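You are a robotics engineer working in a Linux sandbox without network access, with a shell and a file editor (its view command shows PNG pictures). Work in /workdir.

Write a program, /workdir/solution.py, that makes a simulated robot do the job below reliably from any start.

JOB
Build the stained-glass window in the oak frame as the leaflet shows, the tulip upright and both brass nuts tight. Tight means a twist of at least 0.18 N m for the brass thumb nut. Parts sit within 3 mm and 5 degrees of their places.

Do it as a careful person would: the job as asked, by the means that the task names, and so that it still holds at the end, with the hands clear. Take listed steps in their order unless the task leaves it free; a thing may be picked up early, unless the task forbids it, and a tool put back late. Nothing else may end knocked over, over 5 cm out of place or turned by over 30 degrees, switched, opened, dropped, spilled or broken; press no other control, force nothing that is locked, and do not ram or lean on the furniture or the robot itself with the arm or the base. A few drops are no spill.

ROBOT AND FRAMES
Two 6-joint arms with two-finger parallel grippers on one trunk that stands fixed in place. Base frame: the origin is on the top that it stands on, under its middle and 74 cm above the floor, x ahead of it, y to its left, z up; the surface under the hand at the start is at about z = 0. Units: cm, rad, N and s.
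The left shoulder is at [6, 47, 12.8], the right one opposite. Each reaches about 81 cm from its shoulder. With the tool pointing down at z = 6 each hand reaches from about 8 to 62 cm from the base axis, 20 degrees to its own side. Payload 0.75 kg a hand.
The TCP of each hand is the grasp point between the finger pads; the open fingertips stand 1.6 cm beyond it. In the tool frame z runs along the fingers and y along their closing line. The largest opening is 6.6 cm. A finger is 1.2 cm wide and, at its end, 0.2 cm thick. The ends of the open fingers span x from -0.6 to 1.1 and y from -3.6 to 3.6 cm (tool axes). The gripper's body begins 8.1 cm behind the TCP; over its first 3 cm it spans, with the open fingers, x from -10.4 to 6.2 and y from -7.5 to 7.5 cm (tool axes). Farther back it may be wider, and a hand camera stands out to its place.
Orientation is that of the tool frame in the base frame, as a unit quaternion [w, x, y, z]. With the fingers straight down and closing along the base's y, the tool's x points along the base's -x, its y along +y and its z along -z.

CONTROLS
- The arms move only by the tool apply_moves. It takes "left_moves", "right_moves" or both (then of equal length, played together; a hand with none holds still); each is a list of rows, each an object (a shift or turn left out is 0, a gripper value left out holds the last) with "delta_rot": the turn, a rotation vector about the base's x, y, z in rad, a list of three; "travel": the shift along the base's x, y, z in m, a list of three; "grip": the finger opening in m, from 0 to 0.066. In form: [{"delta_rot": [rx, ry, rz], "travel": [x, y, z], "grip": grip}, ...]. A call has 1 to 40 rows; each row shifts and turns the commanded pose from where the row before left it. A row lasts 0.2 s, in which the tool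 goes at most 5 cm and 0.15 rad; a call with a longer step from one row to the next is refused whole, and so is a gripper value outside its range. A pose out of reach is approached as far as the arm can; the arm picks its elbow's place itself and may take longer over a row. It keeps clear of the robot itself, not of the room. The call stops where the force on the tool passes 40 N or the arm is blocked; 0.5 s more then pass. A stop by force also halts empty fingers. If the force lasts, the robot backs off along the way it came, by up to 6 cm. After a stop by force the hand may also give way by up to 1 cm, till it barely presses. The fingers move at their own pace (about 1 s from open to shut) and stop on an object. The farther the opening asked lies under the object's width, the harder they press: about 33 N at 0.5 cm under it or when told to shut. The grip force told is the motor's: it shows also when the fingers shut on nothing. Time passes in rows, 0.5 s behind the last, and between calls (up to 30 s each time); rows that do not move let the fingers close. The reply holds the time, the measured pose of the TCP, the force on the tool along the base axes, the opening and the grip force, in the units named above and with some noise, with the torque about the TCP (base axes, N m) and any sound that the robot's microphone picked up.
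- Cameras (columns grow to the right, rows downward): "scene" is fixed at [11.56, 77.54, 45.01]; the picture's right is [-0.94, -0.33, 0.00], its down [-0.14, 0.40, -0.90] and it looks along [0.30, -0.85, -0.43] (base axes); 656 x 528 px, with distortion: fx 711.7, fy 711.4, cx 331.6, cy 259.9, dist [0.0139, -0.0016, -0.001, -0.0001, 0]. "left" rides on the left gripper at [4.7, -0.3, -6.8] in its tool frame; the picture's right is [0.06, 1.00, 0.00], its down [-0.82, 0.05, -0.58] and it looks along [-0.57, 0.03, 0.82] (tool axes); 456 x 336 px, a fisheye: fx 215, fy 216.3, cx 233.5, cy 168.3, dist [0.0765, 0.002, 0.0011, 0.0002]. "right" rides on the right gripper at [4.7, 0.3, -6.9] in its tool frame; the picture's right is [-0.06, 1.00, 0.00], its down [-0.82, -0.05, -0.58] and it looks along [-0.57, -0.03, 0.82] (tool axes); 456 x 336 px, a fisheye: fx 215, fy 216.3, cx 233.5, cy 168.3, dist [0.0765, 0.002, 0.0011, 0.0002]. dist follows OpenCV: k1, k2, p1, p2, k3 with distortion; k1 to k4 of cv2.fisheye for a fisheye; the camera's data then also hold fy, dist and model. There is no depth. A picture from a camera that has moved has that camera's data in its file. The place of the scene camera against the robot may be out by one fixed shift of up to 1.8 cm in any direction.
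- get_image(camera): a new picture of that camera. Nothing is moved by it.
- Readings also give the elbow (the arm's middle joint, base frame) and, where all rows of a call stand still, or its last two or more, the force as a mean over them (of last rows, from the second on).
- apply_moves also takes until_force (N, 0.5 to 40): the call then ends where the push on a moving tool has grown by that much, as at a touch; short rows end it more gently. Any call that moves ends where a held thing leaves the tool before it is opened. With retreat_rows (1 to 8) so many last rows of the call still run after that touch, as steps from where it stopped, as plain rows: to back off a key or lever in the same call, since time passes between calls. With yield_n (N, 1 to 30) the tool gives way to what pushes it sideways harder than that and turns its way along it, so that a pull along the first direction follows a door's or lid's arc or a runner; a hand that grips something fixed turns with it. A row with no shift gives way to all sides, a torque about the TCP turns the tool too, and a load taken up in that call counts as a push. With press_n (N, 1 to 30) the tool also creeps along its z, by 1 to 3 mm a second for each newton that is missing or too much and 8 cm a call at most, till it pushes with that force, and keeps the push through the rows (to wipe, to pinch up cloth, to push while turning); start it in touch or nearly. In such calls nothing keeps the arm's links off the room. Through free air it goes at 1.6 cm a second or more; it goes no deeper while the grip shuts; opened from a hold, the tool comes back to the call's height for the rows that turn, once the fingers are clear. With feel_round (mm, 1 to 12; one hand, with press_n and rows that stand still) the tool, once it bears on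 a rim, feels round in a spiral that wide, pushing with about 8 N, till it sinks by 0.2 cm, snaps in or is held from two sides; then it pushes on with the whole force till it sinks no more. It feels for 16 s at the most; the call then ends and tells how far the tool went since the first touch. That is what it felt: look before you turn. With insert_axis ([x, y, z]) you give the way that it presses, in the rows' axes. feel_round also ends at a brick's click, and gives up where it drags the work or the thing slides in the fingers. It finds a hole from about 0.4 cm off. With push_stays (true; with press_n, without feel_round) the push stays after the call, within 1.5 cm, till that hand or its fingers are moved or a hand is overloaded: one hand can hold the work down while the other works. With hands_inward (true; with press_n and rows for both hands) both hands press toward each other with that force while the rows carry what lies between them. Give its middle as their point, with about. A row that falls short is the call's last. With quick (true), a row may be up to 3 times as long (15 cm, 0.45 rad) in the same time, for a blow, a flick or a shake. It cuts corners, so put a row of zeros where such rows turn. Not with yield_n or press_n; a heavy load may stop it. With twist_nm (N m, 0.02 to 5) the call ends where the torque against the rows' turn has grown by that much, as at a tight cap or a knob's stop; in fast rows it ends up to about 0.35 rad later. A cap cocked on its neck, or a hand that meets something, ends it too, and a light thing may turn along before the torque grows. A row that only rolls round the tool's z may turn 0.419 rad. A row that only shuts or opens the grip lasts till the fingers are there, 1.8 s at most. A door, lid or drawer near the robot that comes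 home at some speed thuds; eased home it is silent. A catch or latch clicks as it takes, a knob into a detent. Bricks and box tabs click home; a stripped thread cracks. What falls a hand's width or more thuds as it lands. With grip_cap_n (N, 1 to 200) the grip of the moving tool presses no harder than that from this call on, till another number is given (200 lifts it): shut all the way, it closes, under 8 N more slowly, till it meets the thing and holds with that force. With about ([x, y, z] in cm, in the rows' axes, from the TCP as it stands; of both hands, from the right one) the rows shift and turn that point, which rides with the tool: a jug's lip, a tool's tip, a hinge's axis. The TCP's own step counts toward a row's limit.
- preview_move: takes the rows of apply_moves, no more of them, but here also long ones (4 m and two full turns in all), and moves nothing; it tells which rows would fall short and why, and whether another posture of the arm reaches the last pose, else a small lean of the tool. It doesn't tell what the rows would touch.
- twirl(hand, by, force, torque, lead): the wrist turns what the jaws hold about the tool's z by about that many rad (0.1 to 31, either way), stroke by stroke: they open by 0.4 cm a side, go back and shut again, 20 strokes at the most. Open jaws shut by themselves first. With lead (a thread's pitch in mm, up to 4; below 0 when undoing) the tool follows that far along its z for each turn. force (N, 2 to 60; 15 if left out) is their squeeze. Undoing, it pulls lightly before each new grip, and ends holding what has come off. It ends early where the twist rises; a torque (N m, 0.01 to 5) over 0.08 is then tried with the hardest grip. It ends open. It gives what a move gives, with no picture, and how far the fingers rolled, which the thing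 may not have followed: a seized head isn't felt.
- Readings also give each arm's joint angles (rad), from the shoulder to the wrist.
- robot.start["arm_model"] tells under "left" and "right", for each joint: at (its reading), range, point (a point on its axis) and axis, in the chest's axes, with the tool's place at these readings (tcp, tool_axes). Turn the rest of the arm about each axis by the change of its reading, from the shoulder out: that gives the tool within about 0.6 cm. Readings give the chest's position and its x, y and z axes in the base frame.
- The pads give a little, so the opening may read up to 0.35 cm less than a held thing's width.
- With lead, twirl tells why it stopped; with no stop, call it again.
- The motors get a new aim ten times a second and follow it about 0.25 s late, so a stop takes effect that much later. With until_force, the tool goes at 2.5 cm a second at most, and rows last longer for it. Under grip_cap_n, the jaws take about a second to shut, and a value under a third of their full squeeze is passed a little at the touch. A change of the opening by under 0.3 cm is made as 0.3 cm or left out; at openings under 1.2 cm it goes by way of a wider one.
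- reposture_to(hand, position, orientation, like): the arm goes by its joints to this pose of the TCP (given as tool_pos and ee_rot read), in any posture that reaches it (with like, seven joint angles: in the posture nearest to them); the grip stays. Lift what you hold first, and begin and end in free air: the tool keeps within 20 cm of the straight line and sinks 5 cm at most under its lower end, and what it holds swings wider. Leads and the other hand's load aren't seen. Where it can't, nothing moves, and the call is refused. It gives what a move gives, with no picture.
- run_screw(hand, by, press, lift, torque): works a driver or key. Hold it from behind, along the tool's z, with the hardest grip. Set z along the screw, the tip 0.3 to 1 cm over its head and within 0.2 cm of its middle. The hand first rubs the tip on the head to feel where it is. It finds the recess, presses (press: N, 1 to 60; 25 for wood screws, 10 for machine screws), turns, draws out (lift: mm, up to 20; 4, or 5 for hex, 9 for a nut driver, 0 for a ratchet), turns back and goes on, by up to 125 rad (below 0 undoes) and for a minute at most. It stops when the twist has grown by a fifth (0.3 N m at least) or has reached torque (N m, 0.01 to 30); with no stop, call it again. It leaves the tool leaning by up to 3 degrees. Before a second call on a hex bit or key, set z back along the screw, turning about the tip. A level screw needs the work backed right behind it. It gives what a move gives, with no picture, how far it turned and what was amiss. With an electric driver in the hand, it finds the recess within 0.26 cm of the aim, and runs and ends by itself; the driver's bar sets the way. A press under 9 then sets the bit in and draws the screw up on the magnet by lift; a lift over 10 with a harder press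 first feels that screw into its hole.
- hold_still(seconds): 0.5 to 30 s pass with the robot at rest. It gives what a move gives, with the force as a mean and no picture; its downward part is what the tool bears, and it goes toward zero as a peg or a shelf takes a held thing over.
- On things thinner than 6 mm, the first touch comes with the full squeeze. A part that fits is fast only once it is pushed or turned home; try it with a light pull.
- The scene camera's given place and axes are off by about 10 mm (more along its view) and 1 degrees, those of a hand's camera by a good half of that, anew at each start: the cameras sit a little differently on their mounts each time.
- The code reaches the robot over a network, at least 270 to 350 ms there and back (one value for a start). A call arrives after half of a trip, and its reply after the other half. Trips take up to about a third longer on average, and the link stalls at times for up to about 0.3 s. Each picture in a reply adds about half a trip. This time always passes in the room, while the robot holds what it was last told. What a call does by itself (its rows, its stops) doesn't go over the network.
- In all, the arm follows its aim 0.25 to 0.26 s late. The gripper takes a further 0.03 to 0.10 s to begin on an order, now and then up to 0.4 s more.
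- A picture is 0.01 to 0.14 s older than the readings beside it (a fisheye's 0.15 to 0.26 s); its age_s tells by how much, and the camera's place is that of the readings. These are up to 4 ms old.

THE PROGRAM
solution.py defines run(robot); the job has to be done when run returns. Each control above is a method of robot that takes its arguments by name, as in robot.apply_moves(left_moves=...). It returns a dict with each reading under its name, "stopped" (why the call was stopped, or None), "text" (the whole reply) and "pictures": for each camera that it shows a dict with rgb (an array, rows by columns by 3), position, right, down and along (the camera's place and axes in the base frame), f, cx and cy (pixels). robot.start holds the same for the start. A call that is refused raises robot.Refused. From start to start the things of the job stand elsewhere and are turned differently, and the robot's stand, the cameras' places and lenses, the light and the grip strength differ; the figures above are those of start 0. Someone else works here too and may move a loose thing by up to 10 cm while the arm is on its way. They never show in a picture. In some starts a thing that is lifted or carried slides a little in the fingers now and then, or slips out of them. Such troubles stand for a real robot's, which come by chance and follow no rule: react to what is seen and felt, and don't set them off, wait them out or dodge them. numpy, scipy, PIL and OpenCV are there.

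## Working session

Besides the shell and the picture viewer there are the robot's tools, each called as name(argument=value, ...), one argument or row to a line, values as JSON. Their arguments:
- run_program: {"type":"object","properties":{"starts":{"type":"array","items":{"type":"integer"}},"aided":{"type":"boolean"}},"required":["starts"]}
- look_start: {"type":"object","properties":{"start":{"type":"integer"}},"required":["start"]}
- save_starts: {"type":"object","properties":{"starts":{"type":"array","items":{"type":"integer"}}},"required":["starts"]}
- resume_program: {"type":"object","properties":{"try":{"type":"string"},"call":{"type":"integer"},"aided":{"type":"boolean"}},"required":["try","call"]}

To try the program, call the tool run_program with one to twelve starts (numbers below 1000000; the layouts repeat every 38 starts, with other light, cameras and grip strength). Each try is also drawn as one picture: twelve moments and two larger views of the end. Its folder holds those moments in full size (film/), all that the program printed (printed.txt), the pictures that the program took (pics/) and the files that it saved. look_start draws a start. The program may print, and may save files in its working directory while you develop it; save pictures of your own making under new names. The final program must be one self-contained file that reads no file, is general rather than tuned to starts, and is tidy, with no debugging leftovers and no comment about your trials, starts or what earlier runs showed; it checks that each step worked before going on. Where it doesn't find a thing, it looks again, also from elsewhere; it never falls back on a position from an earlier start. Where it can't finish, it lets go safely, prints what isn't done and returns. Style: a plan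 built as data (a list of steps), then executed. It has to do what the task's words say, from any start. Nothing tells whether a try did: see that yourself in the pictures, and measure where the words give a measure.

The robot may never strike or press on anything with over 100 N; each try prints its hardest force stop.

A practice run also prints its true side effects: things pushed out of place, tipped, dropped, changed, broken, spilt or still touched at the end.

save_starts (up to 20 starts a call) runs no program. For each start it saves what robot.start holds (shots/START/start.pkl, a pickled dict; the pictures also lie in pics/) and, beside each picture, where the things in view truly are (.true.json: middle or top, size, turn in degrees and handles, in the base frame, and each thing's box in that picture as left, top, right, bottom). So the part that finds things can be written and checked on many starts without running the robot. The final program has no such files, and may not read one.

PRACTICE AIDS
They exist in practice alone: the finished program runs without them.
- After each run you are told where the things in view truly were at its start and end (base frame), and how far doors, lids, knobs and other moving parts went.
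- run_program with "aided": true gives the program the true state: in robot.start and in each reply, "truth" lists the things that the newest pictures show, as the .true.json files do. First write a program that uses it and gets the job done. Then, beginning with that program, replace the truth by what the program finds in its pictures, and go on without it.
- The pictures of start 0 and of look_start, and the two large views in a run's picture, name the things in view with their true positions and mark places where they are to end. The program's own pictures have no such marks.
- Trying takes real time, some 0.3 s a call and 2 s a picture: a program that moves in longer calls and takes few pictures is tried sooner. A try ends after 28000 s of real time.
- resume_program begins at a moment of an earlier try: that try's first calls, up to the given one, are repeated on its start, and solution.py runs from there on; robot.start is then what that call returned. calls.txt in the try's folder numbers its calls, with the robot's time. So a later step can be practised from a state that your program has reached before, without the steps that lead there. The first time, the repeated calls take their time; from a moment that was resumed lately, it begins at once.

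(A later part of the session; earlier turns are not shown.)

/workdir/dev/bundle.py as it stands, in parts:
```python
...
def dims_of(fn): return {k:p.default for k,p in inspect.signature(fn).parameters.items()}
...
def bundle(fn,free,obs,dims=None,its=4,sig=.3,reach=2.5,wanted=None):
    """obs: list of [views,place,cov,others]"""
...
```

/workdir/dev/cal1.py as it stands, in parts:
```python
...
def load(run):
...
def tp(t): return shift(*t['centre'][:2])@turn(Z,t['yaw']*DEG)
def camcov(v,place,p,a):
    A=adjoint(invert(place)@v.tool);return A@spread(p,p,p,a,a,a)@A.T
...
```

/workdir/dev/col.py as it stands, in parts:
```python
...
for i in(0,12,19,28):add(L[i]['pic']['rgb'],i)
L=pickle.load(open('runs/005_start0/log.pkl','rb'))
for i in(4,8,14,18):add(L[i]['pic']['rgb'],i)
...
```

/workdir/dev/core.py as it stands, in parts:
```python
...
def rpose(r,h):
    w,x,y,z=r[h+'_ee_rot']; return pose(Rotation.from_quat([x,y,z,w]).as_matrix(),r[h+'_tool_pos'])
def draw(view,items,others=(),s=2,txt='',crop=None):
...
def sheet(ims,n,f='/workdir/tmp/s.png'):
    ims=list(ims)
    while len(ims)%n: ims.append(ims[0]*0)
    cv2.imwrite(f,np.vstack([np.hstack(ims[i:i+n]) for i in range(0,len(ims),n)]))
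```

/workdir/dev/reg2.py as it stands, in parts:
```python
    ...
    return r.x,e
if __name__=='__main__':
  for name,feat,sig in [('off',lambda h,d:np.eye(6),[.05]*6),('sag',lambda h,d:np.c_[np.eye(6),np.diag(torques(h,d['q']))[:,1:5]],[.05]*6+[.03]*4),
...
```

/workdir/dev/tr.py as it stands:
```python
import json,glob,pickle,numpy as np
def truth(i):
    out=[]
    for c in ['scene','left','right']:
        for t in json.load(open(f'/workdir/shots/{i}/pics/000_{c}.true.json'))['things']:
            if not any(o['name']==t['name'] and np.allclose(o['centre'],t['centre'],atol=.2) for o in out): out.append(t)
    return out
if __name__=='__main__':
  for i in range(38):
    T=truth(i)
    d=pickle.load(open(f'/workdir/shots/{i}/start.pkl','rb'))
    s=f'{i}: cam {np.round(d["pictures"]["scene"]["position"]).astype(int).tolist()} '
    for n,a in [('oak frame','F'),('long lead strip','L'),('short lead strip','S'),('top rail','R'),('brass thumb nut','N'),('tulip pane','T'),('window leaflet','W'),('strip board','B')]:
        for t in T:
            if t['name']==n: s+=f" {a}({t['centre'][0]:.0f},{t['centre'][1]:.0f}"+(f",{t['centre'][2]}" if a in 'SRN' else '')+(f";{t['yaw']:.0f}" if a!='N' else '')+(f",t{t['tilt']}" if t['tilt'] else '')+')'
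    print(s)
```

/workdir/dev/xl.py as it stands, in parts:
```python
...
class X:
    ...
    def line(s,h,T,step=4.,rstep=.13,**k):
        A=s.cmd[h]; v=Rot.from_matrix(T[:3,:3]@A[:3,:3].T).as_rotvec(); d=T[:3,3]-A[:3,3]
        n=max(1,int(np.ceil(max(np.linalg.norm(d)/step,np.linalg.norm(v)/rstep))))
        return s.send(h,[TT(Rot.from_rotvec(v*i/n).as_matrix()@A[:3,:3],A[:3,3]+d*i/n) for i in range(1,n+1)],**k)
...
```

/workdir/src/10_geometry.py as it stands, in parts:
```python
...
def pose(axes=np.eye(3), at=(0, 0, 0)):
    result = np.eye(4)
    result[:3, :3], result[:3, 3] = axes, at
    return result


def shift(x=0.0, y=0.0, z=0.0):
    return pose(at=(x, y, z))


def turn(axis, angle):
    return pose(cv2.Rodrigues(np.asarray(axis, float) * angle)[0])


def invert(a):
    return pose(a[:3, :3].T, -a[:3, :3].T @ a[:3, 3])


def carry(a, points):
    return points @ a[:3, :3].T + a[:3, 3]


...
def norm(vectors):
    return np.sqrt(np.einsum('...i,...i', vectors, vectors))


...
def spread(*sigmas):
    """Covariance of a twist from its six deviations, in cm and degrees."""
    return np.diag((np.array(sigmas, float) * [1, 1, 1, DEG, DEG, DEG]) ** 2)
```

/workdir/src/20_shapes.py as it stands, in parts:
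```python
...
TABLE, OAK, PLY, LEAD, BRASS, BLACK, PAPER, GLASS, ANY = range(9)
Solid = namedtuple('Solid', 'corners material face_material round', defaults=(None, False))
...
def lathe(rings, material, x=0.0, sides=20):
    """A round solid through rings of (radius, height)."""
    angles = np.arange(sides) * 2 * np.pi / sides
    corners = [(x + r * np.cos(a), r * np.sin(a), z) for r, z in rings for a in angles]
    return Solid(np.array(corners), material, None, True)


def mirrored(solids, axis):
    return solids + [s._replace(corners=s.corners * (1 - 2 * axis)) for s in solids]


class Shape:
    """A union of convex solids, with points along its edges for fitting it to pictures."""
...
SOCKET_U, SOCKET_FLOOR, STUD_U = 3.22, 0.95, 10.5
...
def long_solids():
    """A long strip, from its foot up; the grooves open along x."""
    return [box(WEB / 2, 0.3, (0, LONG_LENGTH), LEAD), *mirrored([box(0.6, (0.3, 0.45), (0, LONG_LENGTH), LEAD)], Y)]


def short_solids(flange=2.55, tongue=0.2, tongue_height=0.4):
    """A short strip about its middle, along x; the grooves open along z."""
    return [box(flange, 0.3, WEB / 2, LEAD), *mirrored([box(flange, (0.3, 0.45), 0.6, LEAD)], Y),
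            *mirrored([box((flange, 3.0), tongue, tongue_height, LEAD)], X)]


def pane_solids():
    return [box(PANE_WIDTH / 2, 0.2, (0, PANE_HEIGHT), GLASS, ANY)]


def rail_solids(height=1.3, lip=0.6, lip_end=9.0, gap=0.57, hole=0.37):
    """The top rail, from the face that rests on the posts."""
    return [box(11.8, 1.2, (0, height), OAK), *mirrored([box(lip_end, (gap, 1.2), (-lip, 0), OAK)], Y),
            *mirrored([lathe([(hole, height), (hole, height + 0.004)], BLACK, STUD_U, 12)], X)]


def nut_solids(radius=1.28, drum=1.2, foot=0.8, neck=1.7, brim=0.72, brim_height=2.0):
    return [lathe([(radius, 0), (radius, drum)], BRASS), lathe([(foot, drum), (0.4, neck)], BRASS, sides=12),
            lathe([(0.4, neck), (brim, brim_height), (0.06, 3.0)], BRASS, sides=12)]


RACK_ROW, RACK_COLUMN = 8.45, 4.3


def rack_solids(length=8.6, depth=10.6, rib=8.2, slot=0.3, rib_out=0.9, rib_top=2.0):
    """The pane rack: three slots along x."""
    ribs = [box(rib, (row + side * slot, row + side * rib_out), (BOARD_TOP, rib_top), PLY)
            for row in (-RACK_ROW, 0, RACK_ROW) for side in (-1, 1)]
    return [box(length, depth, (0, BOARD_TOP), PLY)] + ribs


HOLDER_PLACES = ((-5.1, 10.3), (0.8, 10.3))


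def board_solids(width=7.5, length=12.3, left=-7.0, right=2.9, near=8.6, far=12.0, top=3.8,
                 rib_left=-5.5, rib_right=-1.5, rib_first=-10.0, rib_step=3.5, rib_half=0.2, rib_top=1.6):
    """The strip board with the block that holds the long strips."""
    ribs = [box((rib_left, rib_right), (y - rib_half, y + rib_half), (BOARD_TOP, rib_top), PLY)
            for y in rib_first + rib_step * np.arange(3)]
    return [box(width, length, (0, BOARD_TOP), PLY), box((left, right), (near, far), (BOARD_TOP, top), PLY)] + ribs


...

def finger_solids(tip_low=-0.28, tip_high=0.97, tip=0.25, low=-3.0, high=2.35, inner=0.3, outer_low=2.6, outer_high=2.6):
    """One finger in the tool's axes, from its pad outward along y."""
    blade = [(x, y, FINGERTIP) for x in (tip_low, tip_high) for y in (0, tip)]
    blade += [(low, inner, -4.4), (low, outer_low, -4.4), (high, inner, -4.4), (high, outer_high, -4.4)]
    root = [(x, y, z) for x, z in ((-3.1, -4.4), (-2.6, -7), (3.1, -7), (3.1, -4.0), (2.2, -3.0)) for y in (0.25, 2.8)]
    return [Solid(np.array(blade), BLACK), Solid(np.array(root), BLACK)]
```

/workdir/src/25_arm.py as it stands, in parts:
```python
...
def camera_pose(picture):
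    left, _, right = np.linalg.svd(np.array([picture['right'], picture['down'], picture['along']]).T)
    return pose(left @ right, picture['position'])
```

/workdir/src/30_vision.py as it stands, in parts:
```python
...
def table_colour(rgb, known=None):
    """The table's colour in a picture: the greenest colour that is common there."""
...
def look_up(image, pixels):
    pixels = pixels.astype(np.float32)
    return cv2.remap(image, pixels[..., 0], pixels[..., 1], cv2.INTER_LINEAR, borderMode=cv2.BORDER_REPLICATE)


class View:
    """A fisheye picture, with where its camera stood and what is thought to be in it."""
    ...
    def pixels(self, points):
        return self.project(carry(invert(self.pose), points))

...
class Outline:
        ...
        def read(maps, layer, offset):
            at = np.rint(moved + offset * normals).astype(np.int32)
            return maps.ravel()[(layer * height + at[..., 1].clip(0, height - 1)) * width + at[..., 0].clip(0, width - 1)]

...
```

View /workdir/tmp/s.png

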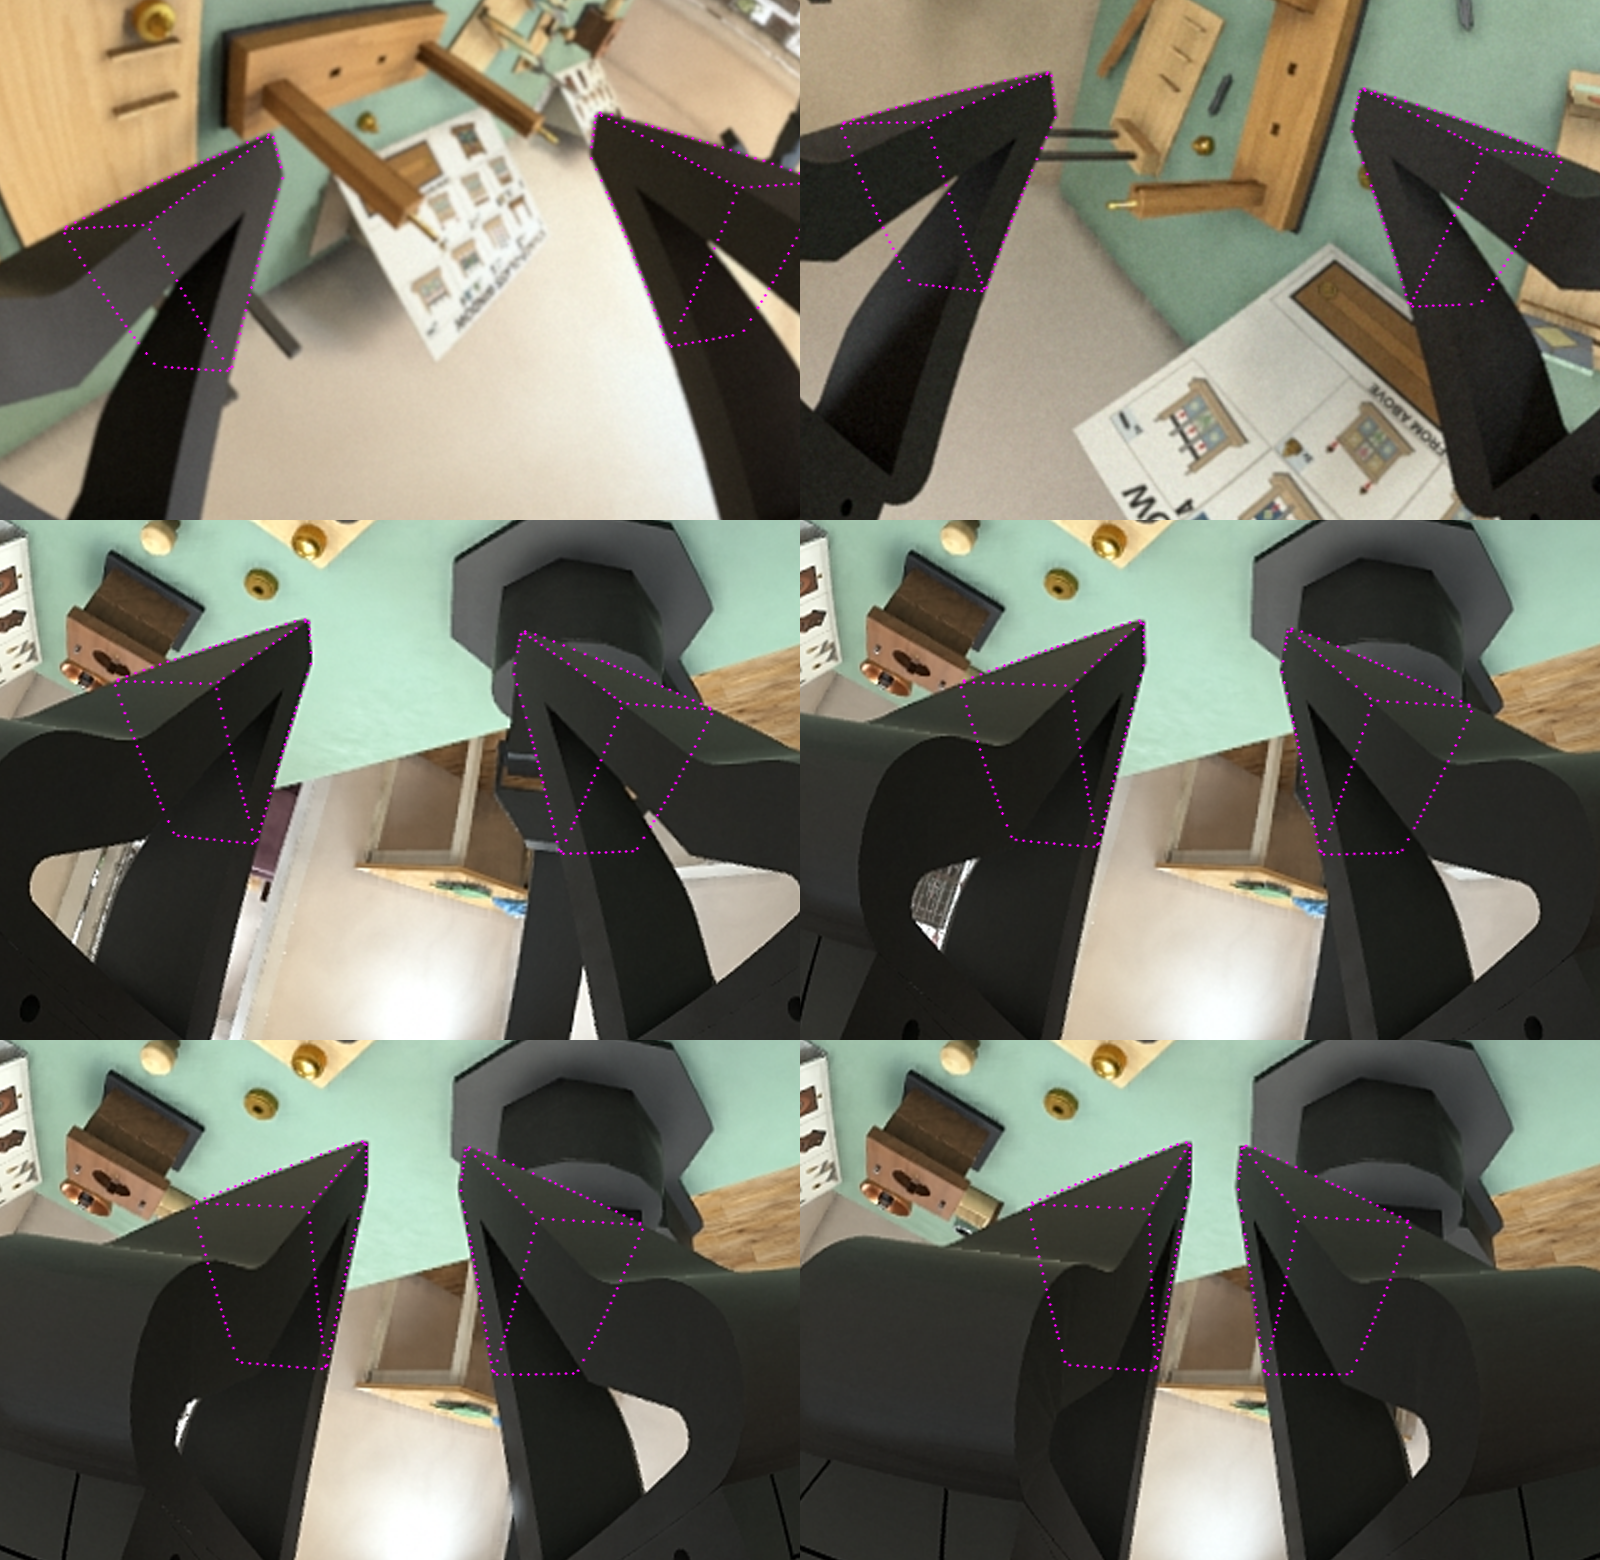

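```bash
cd /workdir; python3 - <<'EOF'
s=open('src/20_shapes.py').read()
i=s.index("def finger_solids")
s=s[:i]+'''def finger_solids():
    """One finger in the tool's axes, from its pad outward along y: the blade and its root."""
    tip = [(x, y, 1.53) for x in (-0.145, 0.86) for y in (0.06, 0.23)]
    waist = [(x, y, -2.47) for x in (-1.56, 1.65) for y in (0.44, 2.02)]
    root = [(x, y, z) for x, z, inner in ((-3.1, -6.8, 0.85), (3.1, -6.8, 0.5), (2.9, -3.9, 0.4)) for y in (inner, 2.9)]
    return [Solid(np.array(tip + waist), BLACK), Solid(np.array(waist + root), BLACK)]
'''
open('src/20_shapes.py','w').write(s)
EOF
cd dev; cat > b3.py <<'EOF'
from bundle import *
T=truth(0);g=lambda n:[t for t in T if t['name']==n]
SH={k:Shape(f()) for k,f in dict(long=long_solids,short=short_solids,pane=pane_solids,rail=rail_solids,nut=nut_solids,rack=rack_solids,board=board_solids).items()}
V=load('008_start38');print([(v.i,v.h,v.l['tag']) for v in V])
def best(v,sh,P,others,n=3): return max((fit([v],sh,P,camcov(v,P,.8,2.5),others) for k in range(n)),key=lambda f:f.quality*f.amount**.5)
ims=[]
for v in V:
    tag=v.l['tag']
    if v.i in(0,18,20,22,24,12,14,26,28):
        if v.i==0: sh=Shape(rack_solids()+[s._replace(corners=s.corners+[x,y,.8]) for s in pane_solids() for x in(-4.3,4.3) for y in(-8.45,0,8.45)]);P=shift(29.1,28.9)@turn(Z,-79*DEG)
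        elif 18<=v.i<26: sh=Shape(board_solids()+[s._replace(corners=s.corners+[x,y,.85]) for s in long_solids() for x,y in HOLDER_PLACES]);P=shift(37.4,-25)@turn(Z,-90*DEG)
        elif v.i<18: sh=SH['rail'];P=shift(37.4,-31,1.4)
        else: sh=SH['nut'];P=shift(27.7,-39.6,0)
        f=best(v,sh,P,[]);ims.append(draw(v,[(sh,f.place)],s=2,txt=f'{v.i} {f.quality:.2f}',crop=(228,130,320,240)))
sheet(ims,3)
EOF
python3 b3.py
```

```text
4736
[(0, 'left', 'rack'), (1, 'left', 'rack'), (2, 'left', 'rack'), (3, 'left', 'rack'), (4, 'left', 'rack'), (5, 'left', 'rack'), (6, 'left', 'rack'), (7, 'left', 'rack'), (8, 'left', 'rack'), (9, 'left', 'rack'), (10, 'left', 'rack'), (11, 'left', 'rack'), (12, 'right', 'rail'), (13, 'right', 'rail'), (14, 'right', 'rail'), (15, 'right', 'rail'), (16, 'right', 'rail'), (17, 'right', 'rail'), (18, 'right', 'board'), (19, 'right', 'board'), (20, 'right', 'board'), (21, 'right', 'board'), (22, 'right', 'board'), (23, 'right', 'board'), (24, 'right', 'board'), (25, 'right', 'board'), (26, 'right', 'nut'), (27, 'right', 'nut'), (28, 'right', 'nut'), (29, 'right', 'nut'), (30, 'right', 'nut'), (31, 'right', 'short'), (32, 'right', 'short'), (33, 'right', 'short'), (34, 'right', 'short'), (35, 'right', 'short'), (36, 'right', 'short'), (37, 'right', 'short'), (38, 'right', 'short')]
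```

View /workdir/tmp/s.png

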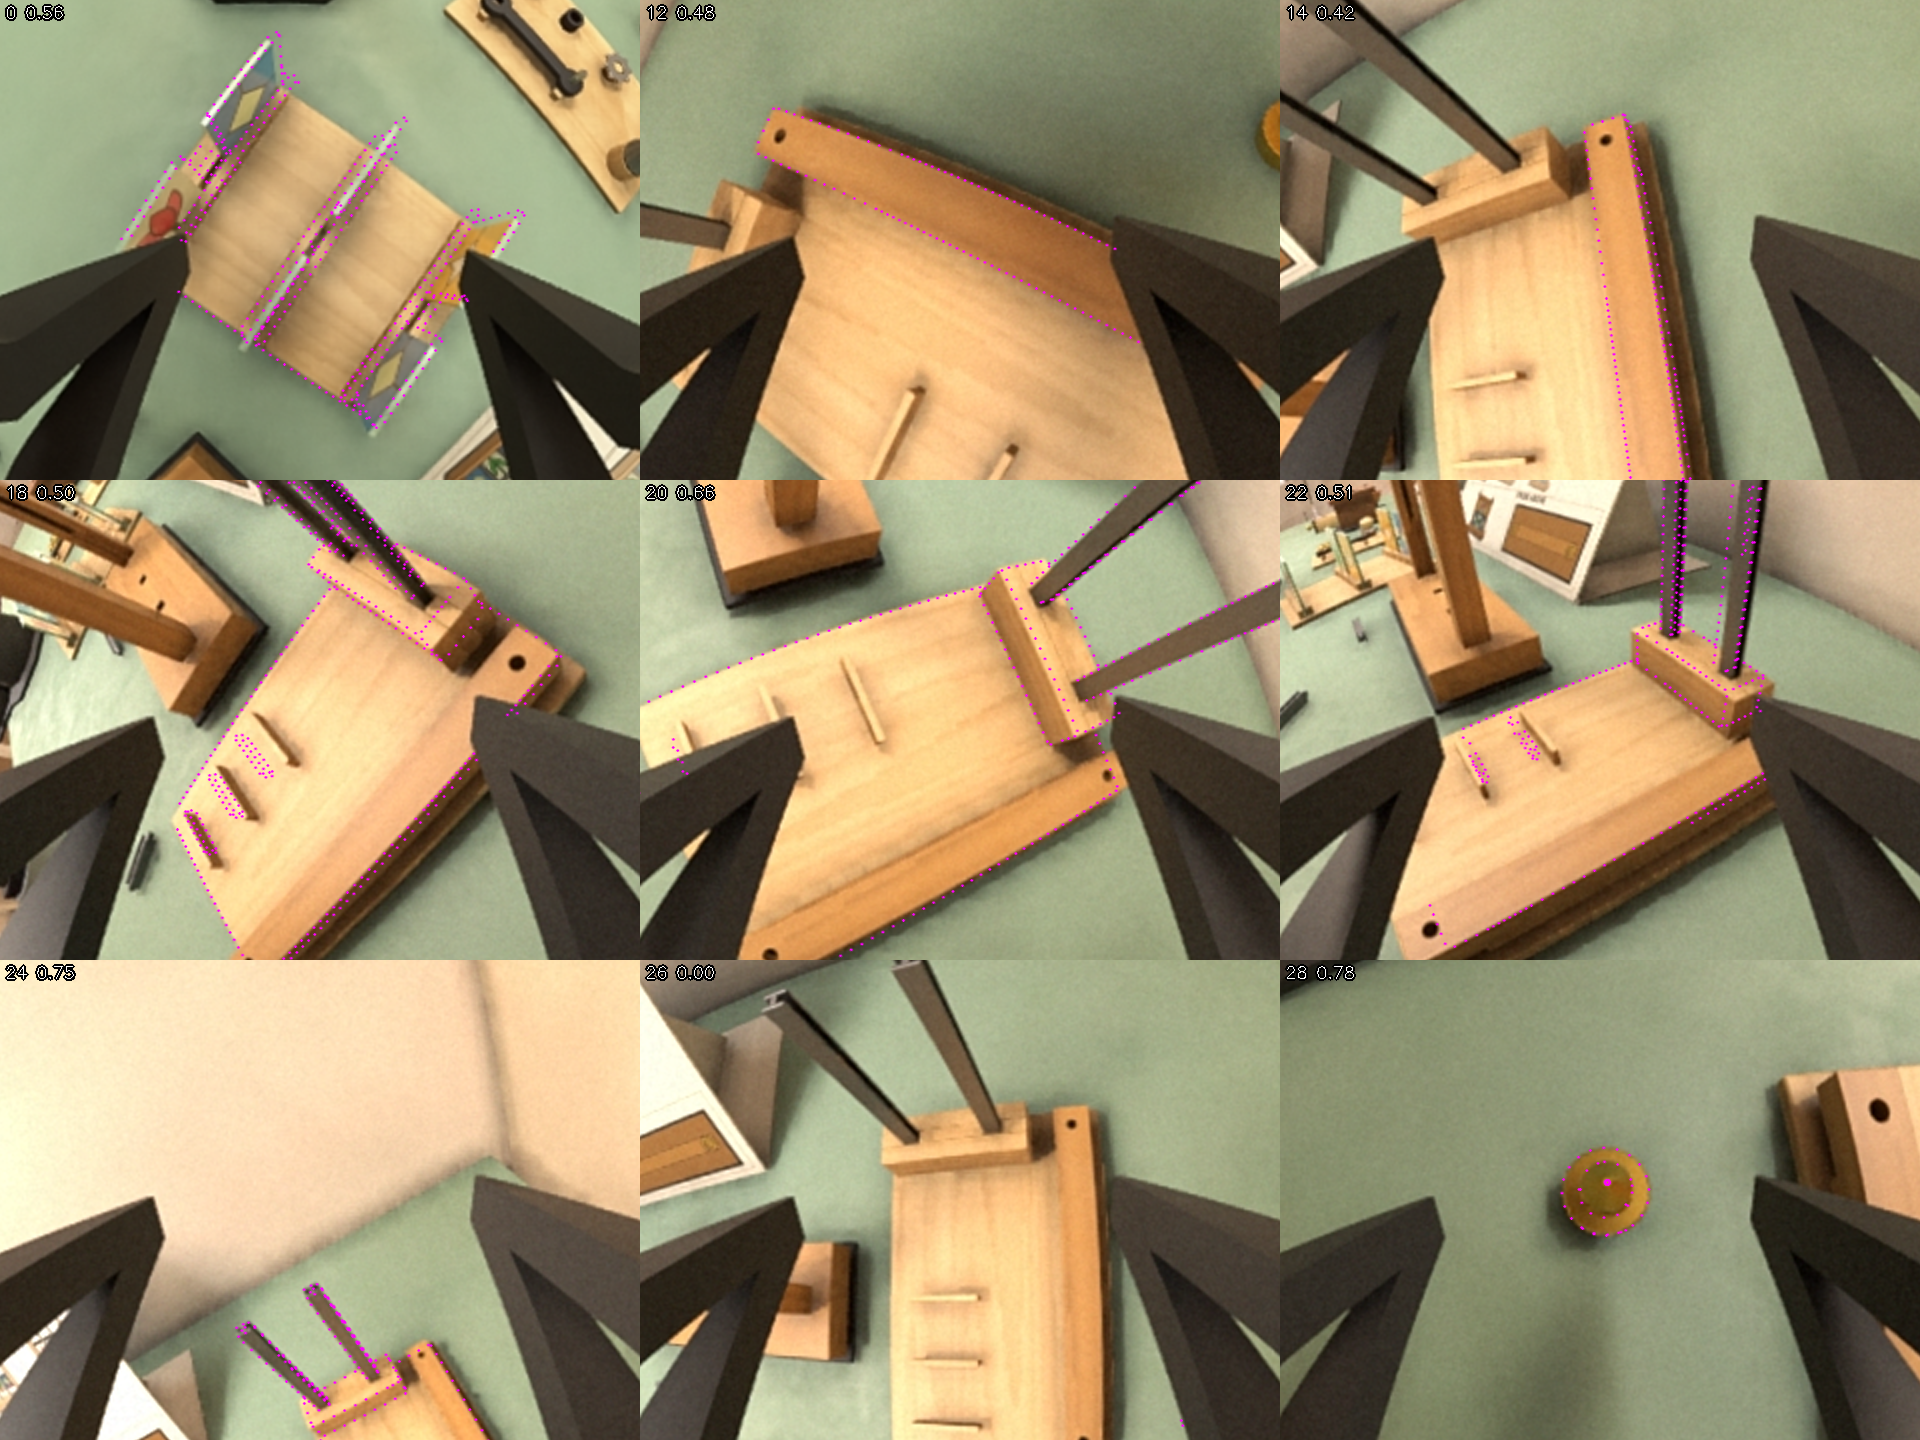

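```bash
cd /workdir/dev; cat > t.py <<'EOF'
from cal1 import *
seen={}
for i in range(38):
    for t in truth(i): seen.setdefault(t['name'],[]).append((i,t))
for k,v in seen.items(): print(k,len(v),{tuple(t['size']) for i,t in v} if len({tuple(t['size']) for i,t in v})<4 else v[0][1]['size'])
def ang(a): return (a+180)%360-180
for i in range(38):
    T=truth(i);B=[t for t in T if 'board' in t['name']];s=f'{i}: '
    if B:
        P=invert(tp(B[0]));s+='B '
        for t in T:
            if t['name'] in('long lead strip','top rail'):
                c=carry(P,np.array(t['centre']));s+=f"{t['name'][0]}({c[0]:.1f},{c[1]:.1f},{c[2]:.1f};{ang(t['yaw']-B[0]['yaw']):.0f},{t['tilt']}) "
    R=[t for t in T if 'rack' in t['name']]
    if R:
        P=invert(tp(R[0]));s+=f"R({R[0]['centre'][0]:.0f},{R[0]['centre'][1]:.0f};{R[0]['yaw']:.0f}) "
        for t in T:
            if 'pane' in t['name'] and 'rack' not in t['name']:
                c=carry(P,np.array(t['centre']));s+=f"{t['name'][0]}({c[0]:.1f},{c[1]:.1f}) "
    if B or R: print(s)
EOF
python3 t.py
```

```text
4736
oak frame 38 {(27.0, 9.6, 21.9)}
long lead strip 76 {(1.2, 0.9, 18.4)}
short lead strip 113 {(6.0, 0.9, 1.2)}
blue pane 76 {(6.0, 0.4, 7.6)}
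leaf pane 38 {(6.0, 0.4, 7.6)}
amber pane 76 {(6.0, 0.4, 7.6)}
tulip pane 38 {(6.0, 0.4, 7.6)}
top rail 38 {(23.6, 2.4, 1.9)}
brass thumb nut 76 {(2.6, 2.6, 3.0)}
window leaflet 3 {(42.0, 19.3, 26.5)}
strip board 18 {(16.0, 25.0, 3.8)}
pane rack 15 {(16.0, 22.0, 2.0)}
burr shaft 1 {(3.0, 3.0, 13.4)}
spring 1 {(1.6, 1.6, 2.4)}
wooden grip 1 {(3.1, 3.1, 3.6)}
1: B l(-5.2,10.2,10.0;0,0) l(0.7,10.2,10.0;0,0) t(10.1,-8.7,1.6;-2,4) 
2: B l(-5.2,10.3,10.0;0,0) l(0.8,10.3,10.0;0,0) t(7.7,14.3,1.0;-2,0) 
3: R(33,20;-91) b(4.4,8.6) l(-4.3,0.0) b(-4.3,-8.5) a(4.3,0.1) t(4.3,-8.4) a(-4.2,8.5) 
4: R(32,23;-81) b(4.3,8.5) l(-4.3,-0.0) b(-4.3,-8.5) a(4.4,0.0) t(4.3,-8.5) a(-4.3,8.5) 
5: B l(-5.3,10.2,10.0;0,0) l(0.6,10.2,10.0;0,0) t(9.7,-2.1,1.4;82,24) 
6: B l(-5.2,10.2,10.0;0,0) l(0.7,10.2,10.0;0,0) t(15.3,-1.5,1.0;-77,0) 
7: R(30,26;-97) b(4.3,8.5) l(-4.3,-0.0) b(-4.4,-8.5) a(4.2,-0.1) t(4.3,-8.5) a(-4.4,8.4) 
8: B l(-5.1,10.3,10.0;0,0) l(0.8,10.3,10.0;0,0) t(12.5,-2.1,1.4;-117,5) 
9: R(22,15;-86) b(4.3,8.5) l(-4.3,0.0) b(-4.3,-8.5) a(4.3,-0.0) t(4.3,-8.5) a(-4.3,8.5) 
10: B l(-5.2,10.3,10.0;0,0) l(0.7,10.2,10.0;0,0) t(11.2,-2.8,1.0;-91,0) 
11: B l(-5.1,10.3,10.0;0,0) l(0.8,10.2,10.0;0,0) t(6.0,-0.0,1.8;90,0) 
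13: R(30,28;-75) b(4.2,8.5) l(-4.3,-0.1) b(-4.3,-8.6) a(4.3,-0.0) t(4.3,-8.5) a(-4.4,8.4) 
15: R(26,28;-118) b(4.2,8.5) l(-4.3,-0.0) b(-4.3,-8.5) a(4.3,0.0) t(4.3,-8.5) a(-4.4,8.5) 
16: R(25,14;-96) b(4.3,8.5) l(-4.3,0.0) b(-4.3,-8.5) a(4.3,-0.0) t(4.2,-8.5) a(-4.2,8.5) 
18: B l(-5.2,10.3,10.0;0,0) l(0.8,10.3,10.0;0,0) t(13.9,0.1,1.4;16,3) 
19: R(24,18;-82) b(4.2,8.5) l(-4.3,0.0) b(-4.3,-8.5) a(4.2,0.0) t(4.3,-8.5) a(-4.4,8.5) 
20: B l(-5.2,10.3,10.0;0,0) l(0.7,10.3,10.0;0,0) t(9.8,-11.0,1.4;67,24) 
21: B l(-5.2,10.3,10.0;0,0) l(0.7,10.3,10.0;0,0) t(9.5,5.0,1.0;-92,0) 
22: R(30,20;-84) b(4.2,8.5) l(-4.3,0.1) b(-4.3,-8.5) a(4.3,0.0) t(4.3,-8.4) a(-4.3,8.5) 
23: B l(-5.2,10.3,10.0;0,0) l(0.7,10.2,10.0;0,0) t(6.0,0.0,1.8;90,0) 
24: B l(-5.2,10.2,10.0;0,0) l(0.7,10.2,10.0;0,0) t(11.6,10.2,1.0;-96,0) 
25: B l(-5.2,10.3,10.0;0,0) l(0.7,10.3,10.0;0,0) t(-16.6,-15.9,1.0;82,0) 
26: R(35,28;-63) b(4.3,8.6) l(-4.3,0.1) b(-4.3,-8.5) a(4.3,0.1) t(4.2,-8.4) a(-4.3,8.6) 
27: R(37,23;-102) b(4.3,8.5) l(-4.3,0.0) b(-4.3,-8.5) a(4.3,-0.0) t(4.3,-8.5) a(-4.3,8.5) 
28: B l(-5.3,10.2,10.0;0,0) l(0.6,10.2,10.0;0,0) t(5.2,8.5,1.8;84,0) 
30: B l(-5.2,10.3,10.0;0,0) l(0.7,10.2,10.0;0,0) t(4.2,18.1,1.0;-159,0) 
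31: B l(-5.3,10.2,10.0;0,0) l(0.6,10.3,10.0;0,0) t(11.0,2.5,1.4;76,24) 
32: R(23,18;-88) b(4.2,8.5) l(-4.3,-0.0) b(-4.3,-8.6) a(4.3,-0.1) t(4.3,-8.6) a(-4.4,8.5) 
33: B l(-5.2,10.2,10.0;0,0) l(0.7,10.2,10.0;0,0) t(5.3,2.7,1.8;-90,0) 
34: B l(-5.2,10.3,10.0;0,0) l(0.7,10.3,10.0;0,0) t(1.6,-4.8,1.8;-84,0) 
35: R(32,22;-61) b(4.3,8.6) l(-4.3,0.1) b(-4.3,-8.5) a(4.3,0.0) t(4.3,-8.4) a(-4.3,8.6) 
36: R(31,20;-108) b(4.3,8.5) l(-4.3,0.1) b(-4.3,-8.4) a(4.3,0.0) t(4.3,-8.5) a(-4.2,8.5) 
37: R(36,21;-110) b(4.3,8.5) l(-4.3,-0.1) b(-4.4,-8.5) a(4.3,-0.0) t(4.3,-8.6) a(-4.2,8.5) 
```

```bash
cd /workdir/dev; cat > b3.py <<'EOF'
from bundle import *
def moved(solids,P): return [s._replace(corners=carry(P,s.corners)) for s in solids]
def comp(left=-7.0,right=2.6,near=8.7,far=11.8,rib_left=-6.5,rib_right=-2.1,rib_first=-9.0,rib_step=4.4,rib_half=.2,rib_top=1.8,height=1.3,lip=.6,lip_end=9.,gap=.57,hole=.37,hx=10.5,ribs=True):
    b=board_solids(8,12.5,left,right,near,far,3.8,rib_left,rib_right,rib_first,rib_step,rib_half,rib_top)
    r=[box(11.8,1.2,(0,height),OAK),*mirrored([box(lip_end,(gap,1.2),(-lip,0),OAK)],Y),*mirrored([lathe([(hole,height-.1),(hole,height+.012)],BLACK,hx,12)],X)]
    return b[:5 if ribs else 2]+moved(r,shift(6,0,.82+lip)@turn(Z,90*DEG))+[s for x in(-5.2,.72) for s in moved(long_solids(),shift(x,10.25,.85))]
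def best(v,sh,P,others,n=3): return max((fit([v],sh,P,camcov(v,P,.8,2.5),others) for k in range(n)),key=lambda f:f.quality*f.amount**.5)
def orth(v,P,z,ext,s):
    g=np.stack(np.meshgrid(np.arange(ext[0],ext[1],1/s),np.arange(ext[3],ext[2],-1/s)),-1);px=v.pixels(carry(P,np.dstack([g,np.full(g.shape[:2],z)])))
    im=look_up(v.rgb[:,:,::-1].copy(),px)
    for x in range(ext[0],ext[1],2): cv2.line(im,((x-ext[0])*s,0),((x-ext[0])*s,8),(255,0,0));cv2.putText(im,str(x),((x-ext[0])*s,20),0,.4,(255,0,0))
    for y in range(ext[2],ext[3],2): cv2.line(im,(0,(ext[3]-y)*s),(8,(ext[3]-y)*s),(255,0,0));cv2.putText(im,str(y),(10,(ext[3]-y)*s),0,.4,(255,0,0))
    return im
if __name__=='__main__':
    V=load('008_start38')[12:]+load('005_start0');sh=Shape(comp(ribs=False));P=shift(37.4,-25)@turn(Z,-90*DEG);obs=[]
    for v in V:
        f=best(v,sh,P,[]);v.cache={}
        if f.amount>120 and f.quality>.5: obs.append([[v],f.place,spread(1,1,1,3,3,3),[]]);print(v.i,'%.2f'%f.quality,end=' ')
    pickle.dump([(o[0][0].i,o[1]) for o in obs],open('/workdir/tmp/b3.pkl','wb'))
    sheet([orth(o[0][0],o[1],1.8,(-10,10,-14,14),20) for o in obs if o[0][0].i in (20,26,14,12)][:4],4)
    d=bundle(comp,'left right near far rib_left rib_right rib_first rib_step rib_half rib_top lip lip_end gap hole hx'.split(),obs,its=2,reach=6)
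    d=bundle(comp,'left right near far rib_left rib_right rib_first rib_step rib_half rib_top lip height lip_end gap hole hx'.split(),obs,d,its=4)
EOF
python3 b3.py
```

```text
4736
12 0.79 13 0.62 14 0.59 15 0.57 16 0.65 17 0.62 18 0.62 19 0.67 20 0.75 21 0.65 22 0.58 24 0.82 25 0.66 26 0.71 27 0.58 28 0.57 29 0.65 30 0.64 31 0.81 32 0.82 33 0.84 34 0.79 0 0.73 1 0.60 3 0.72 4 0.70 5 0.74 6 0.72 7 0.72 8 0.61 q 0.631 left=-7.373 right=2.827 near=8.581 far=11.969 rib_left=-6.614 rib_right=-2.162 rib_first=-9.228 rib_step=4.430 rib_half=0.155 rib_top=1.626 lip=0.594 lip_end=8.859 gap=0.570 hole=0.374 hx=10.498
q 0.648 left=-7.501 right=2.954 near=8.551 far=12.000 rib_left=-6.687 rib_right=-2.211 rib_first=-9.419 rib_step=4.446 rib_half=0.085 rib_top=1.507 lip=0.583 lip_end=8.780 gap=0.570 hole=0.374 hx=10.494
sd left=0.010 right=0.007 near=0.008 far=0.009 rib_left=0.031 rib_right=0.013 rib_first=0.012 rib_step=0.008 rib_half=0.006 rib_top=0.021 lip=0.010 lip_end=0.019 gap=0.300 hole=0.007 hx=0.013
q 0.685 left=-7.529 right=2.974 near=8.535 far=12.004 rib_left=-6.810 rib_right=-2.283 rib_first=-9.459 rib_step=4.457 rib_half=0.090 rib_top=1.373 lip=0.525 height=1.360 lip_end=8.761 gap=0.570 hole=0.373 hx=10.478
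q 0.714 left=-7.536 right=2.977 near=8.531 far=12.003 rib_left=-6.884 rib_right=-2.328 rib_first=-9.465 rib_step=4.454 rib_half=0.083 rib_top=1.325 lip=0.499 height=1.389 lip_end=8.753 gap=0.570 hole=0.374 hx=10.474
q 0.723 left=-7.538 right=2.980 near=8.529 far=12.004 rib_left=-6.991 rib_right=-2.350 rib_first=-9.465 rib_step=4.443 rib_half=0.079 rib_top=1.361 lip=0.493 height=1.397 lip_end=8.756 gap=0.570 hole=0.373 hx=10.474
q 0.725 left=-7.538 right=2.980 near=8.529 far=12.003 rib_left=-7.081 rib_right=-2.383 rib_first=-9.465 rib_step=4.432 rib_half=0.080 rib_top=1.376 lip=0.492 height=1.399 lip_end=8.758 gap=0.570 hole=0.373 hx=10.474
sd left=0.010 right=0.007 near=0.008 far=0.010 rib_left=0.178 rib_right=0.028 rib_first=0.017 rib_step=0.012 rib_half=0.008 rib_top=0.037 lip=0.022 height=0.022 lip_end=0.021 gap=0.300 hole=0.007 hx=0.013
```

View /workdir/tmp/s.png

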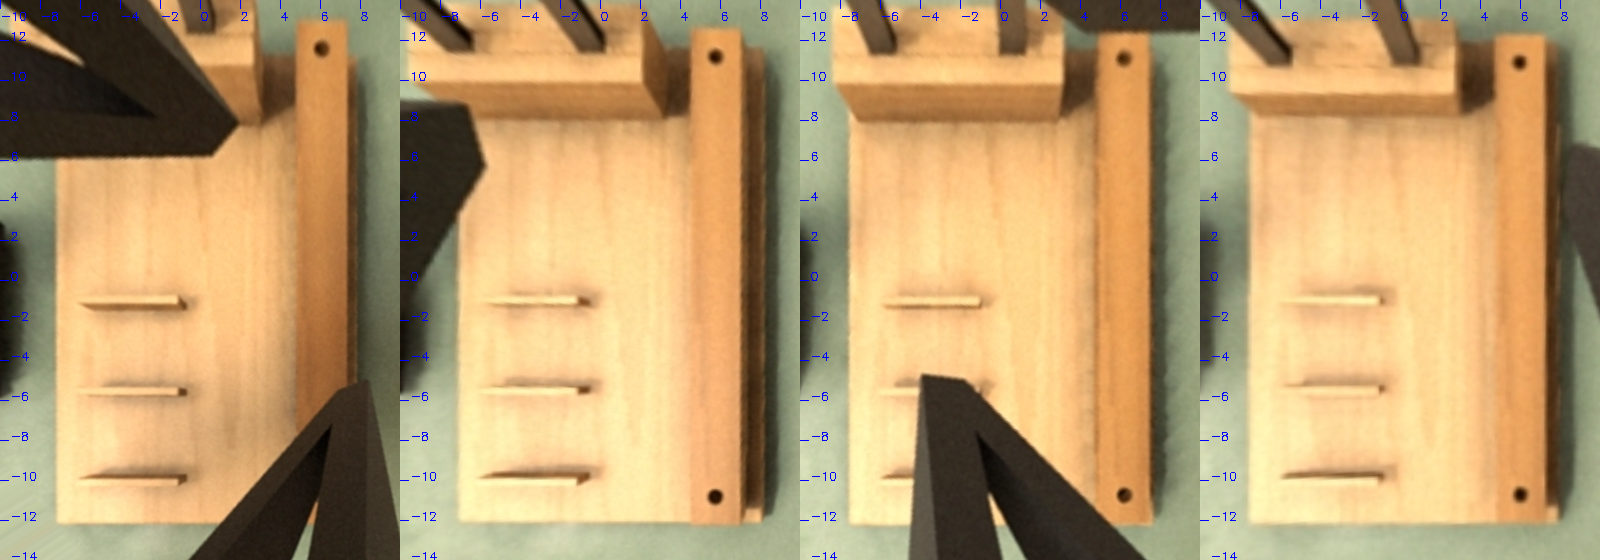

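```bash
cd /workdir; python3 - <<'EOF'
s=open('src/20_shapes.py').read()
s=s.replace("def rail_solids(height=1.3, lip=0.6, lip_end=9.0, gap=0.57, hole=0.37):","def rail_solids(height=1.4, lip=0.5, lip_end=8.78, gap=0.57, hole=0.373):")
s=s.replace("lathe([(hole, height), (hole, height + 0.004)], BLACK, STUD_U, 12)","lathe([(hole, -0.012), (hole, height + 0.012)], BLACK, STUD_U, 12)")
s=s.replace("RACK_ROW, RACK_COLUMN = 8.45, 4.3","RACK_ROW, RACK_COLUMN = 8.5, 4.3")
s=s.replace("length=8.6, depth=10.6, rib=8.2, slot=0.3, rib_out=0.9, rib_top=2.0","length=8.0, depth=11.0, rib=7.8, slot=0.3, rib_out=0.7, rib_top=2.0")
s=s.replace("HOLDER_PLACES = ((-5.1, 10.3), (0.8, 10.3))","HOLDER_PLACES = ((-5.22, 10.26), (0.7, 10.26))")
s=s.replace("width=7.5, length=12.3, left=-7.0, right=2.9, near=8.6, far=12.0","width=8.0, length=12.5, left=-7.52, right=2.98, near=8.52, far=12.0")
s=s.replace("rib_left=-5.5, rib_right=-1.5, rib_first=-10.0, rib_step=3.5, rib_half=0.2, rib_top=1.6","rib_left=-5.9, rib_right=-1.1, rib_first=-10.0, rib_step=4.5, rib_half=0.2, rib_top=1.7")
open('src/20_shapes.py','w').write(s)
EOF
cd dev; cat > b4.py <<'EOF'
from b3 import *
V=load('008_start38');W=load('005_start0')
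def c2(rib_left=-5.9, rib_right=-1.1, rib_first=-10.0, rib_step=4.5, rib_half=0.2, rib_top=1.7): return comp(-7.52,2.98,8.52,12,rib_left,rib_right,rib_first,rib_step,rib_half,rib_top,1.4,.5,8.78)
pl=pickle.load(open('/workdir/tmp/b3.pkl','rb'));obs=[[[V[i]],P,spread(1,1,1,3,3,3),[]] for i,P in pl if i>=12]
bundle(c2,list(dims_of(c2)),obs,its=4)
B=shift(37.4,-25)@turn(Z,-90*DEG);ims=[]
for o in obs: v=o[0][0];v.pose=B@invert(o[1])@v.pose;v.robot_parts=[(s,B@invert(o[1])@p) for s,p in v.robot_parts]
obs=[];sh=Shape(nut_solids())
for v in V[26:31]+W:
  for P in (shift(27.7,-39.6,0),shift(14.2,-4.8,0)):
    if norm(v.pose[:3,3]-P[:3,3])<24:
        f=max((fit([v],sh,P,spread(.8,.8,.5,1.5,1.5,.1),[]) for k in range(3)),key=lambda f:f.quality)
        if f.quality>.45 and f.amount>10: obs.append([[v],f.place,spread(.5,.5,.05,.3,.3,.1),[]])
d=bundle(nut_solids,list(dims_of(nut_solids))[1:],obs,its=5);sh=Shape(nut_solids(**d))
for o in obs[:5]: ims.append(draw(o[0][0],[(sh,o[1])],s=5,crop=(*o[0][0].pixels(o[1][:3,3]),70,70)))
obs=[];sh=Shape(short_solids())
for v in V[31:]+W:
  for t in truth(0):
    P=tp(t)@shift(z=.6)
    if 'short' in t['name'] and norm(v.pose[:3,3]-P[:3,3])<19:
        f=max((fit([v],sh,P,spread(.8,.8,.5,2,2,2),[]) for k in range(4)),key=lambda f:f.quality)
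        if f.quality>.45 and f.amount>20: obs.append([[v],f.place,spread(.5,.5,.5,2,2,2),[]])
d=bundle(short_solids,list(dims_of(short_solids)),obs,its=5);sh=Shape(short_solids(**d))
for o in obs[:5]: ims.append(draw(o[0][0],[(sh,o[1])],s=5,crop=(*o[0][0].pixels(o[1][:3,3]),70,70)))
def rk(rib=7.8, slot=0.3, rib_out=0.7): return rack_solids(8,11,rib,slot,rib_out)+[s._replace(corners=s.corners+[x,y,.82]) for s in pane_solids() for x in(-4.3,4.3) for y in(-8.5,0,8.5)]
obs=[];sh=Shape(rk());U=[(v,shift(29.1,28.9)@turn(Z,-79*DEG)) for v in V[:12]]
for i in range(38):
    R=[t for t in truth(i) if 'rack' in t['name']]
    if R:
        p=pickle.load(open(f'/workdir/shots/{i}/start.pkl','rb'));v=View(p['pictures']['left'],table_colour(p['pictures']['left']['rgb']));v.pose=camera_pose(p['pictures']['left']);v.tool=rpose(p,'left');v.robot_parts=[(FG,v.tool@shift(y=3.3)),(FG2,v.tool@shift(y=-3.3))];U.append((v,tp(R[0])))
for v,P in U:
    f=best(v,sh,P,[]);v.cache={};print('%.2f/%d'%(f.quality,f.amount),end=' ')
    if f.quality>.45 and f.amount>100: obs.append([[v],f.place,spread(1,1,1,3,3,3),[]])
d=bundle(rk,list(dims_of(rk)),obs,its=5);sh=Shape(rk(**d))
for o in obs[:1]+obs[-4:]: ims.append(cv2.resize(draw(o[0][0],[(sh,o[1])],s=2,crop=(*o[0][0].pixels(o[1][:3,3]),175,175)),(350,350)))
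sheet(ims,5)
EOF
python3 b4.py
```

```text
4736
q 0.717 rib_left=-5.888 rib_right=-1.091 rib_first=-10.015 rib_step=4.502 rib_half=0.192 rib_top=1.788
q 0.728 rib_left=-5.904 rib_right=-1.080 rib_first=-10.034 rib_step=4.509 rib_half=0.185 rib_top=1.880
q 0.733 rib_left=-5.936 rib_right=-1.076 rib_first=-10.039 rib_step=4.511 rib_half=0.184 rib_top=1.930
q 0.734 rib_left=-5.957 rib_right=-1.068 rib_first=-10.041 rib_step=4.512 rib_half=0.184 rib_top=1.951
sd rib_left=0.021 rib_right=0.009 rib_first=0.009 rib_step=0.006 rib_half=0.004 rib_top=0.016
q 0.746 drum=1.213 foot=0.795 neck=1.765 brim=0.737 brim_height=2.037
q 0.742 drum=1.215 foot=0.789 neck=1.710 brim=0.747 brim_height=2.044
q 0.752 drum=1.219 foot=0.787 neck=1.729 brim=0.752 brim_height=2.044
q 0.747 drum=1.221 foot=0.785 neck=1.779 brim=0.751 brim_height=2.055
q 0.751 drum=1.223 foot=0.786 neck=1.738 brim=0.752 brim_height=2.050
sd drum=0.010 foot=0.007 neck=0.089 brim=0.006 brim_height=0.020
q 0.597 flange=2.534 tongue=0.192 tongue_height=0.330
q 0.619 flange=2.521 tongue=0.187 tongue_height=0.316
q 0.627 flange=2.513 tongue=0.185 tongue_height=0.312
q 0.632 flange=2.511 tongue=0.184 tongue_height=0.312
q 0.632 flange=2.511 tongue=0.183 tongue_height=0.312
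sd flange=0.006 tongue=0.004 tongue_height=0.014
0.61/374 0.60/208 0.60/211 0.61/215 0.61/215 0.60/217 0.70/293 0.72/173 0.71/173 0.71/179 0.00/0 0.00/0 0.58/247 0.64/368 0.69/355 0.62/283 0.57/315 0.70/323 0.58/175 0.75/178 0.59/283 0.58/353 0.64/483 0.64/249 0.72/379 0.25/294 0.58/363 q 0.629 rib=7.777 slot=0.269 rib_out=0.759
q 0.638 rib=7.757 slot=0.254 rib_out=0.829
q 0.649 rib=7.738 slot=0.249 rib_out=0.907
q 0.667 rib=7.698 slot=0.247 rib_out=0.967
q 0.686 rib=7.667 slot=0.245 rib_out=0.996
sd rib=0.006 slot=0.005 rib_out=0.006
```

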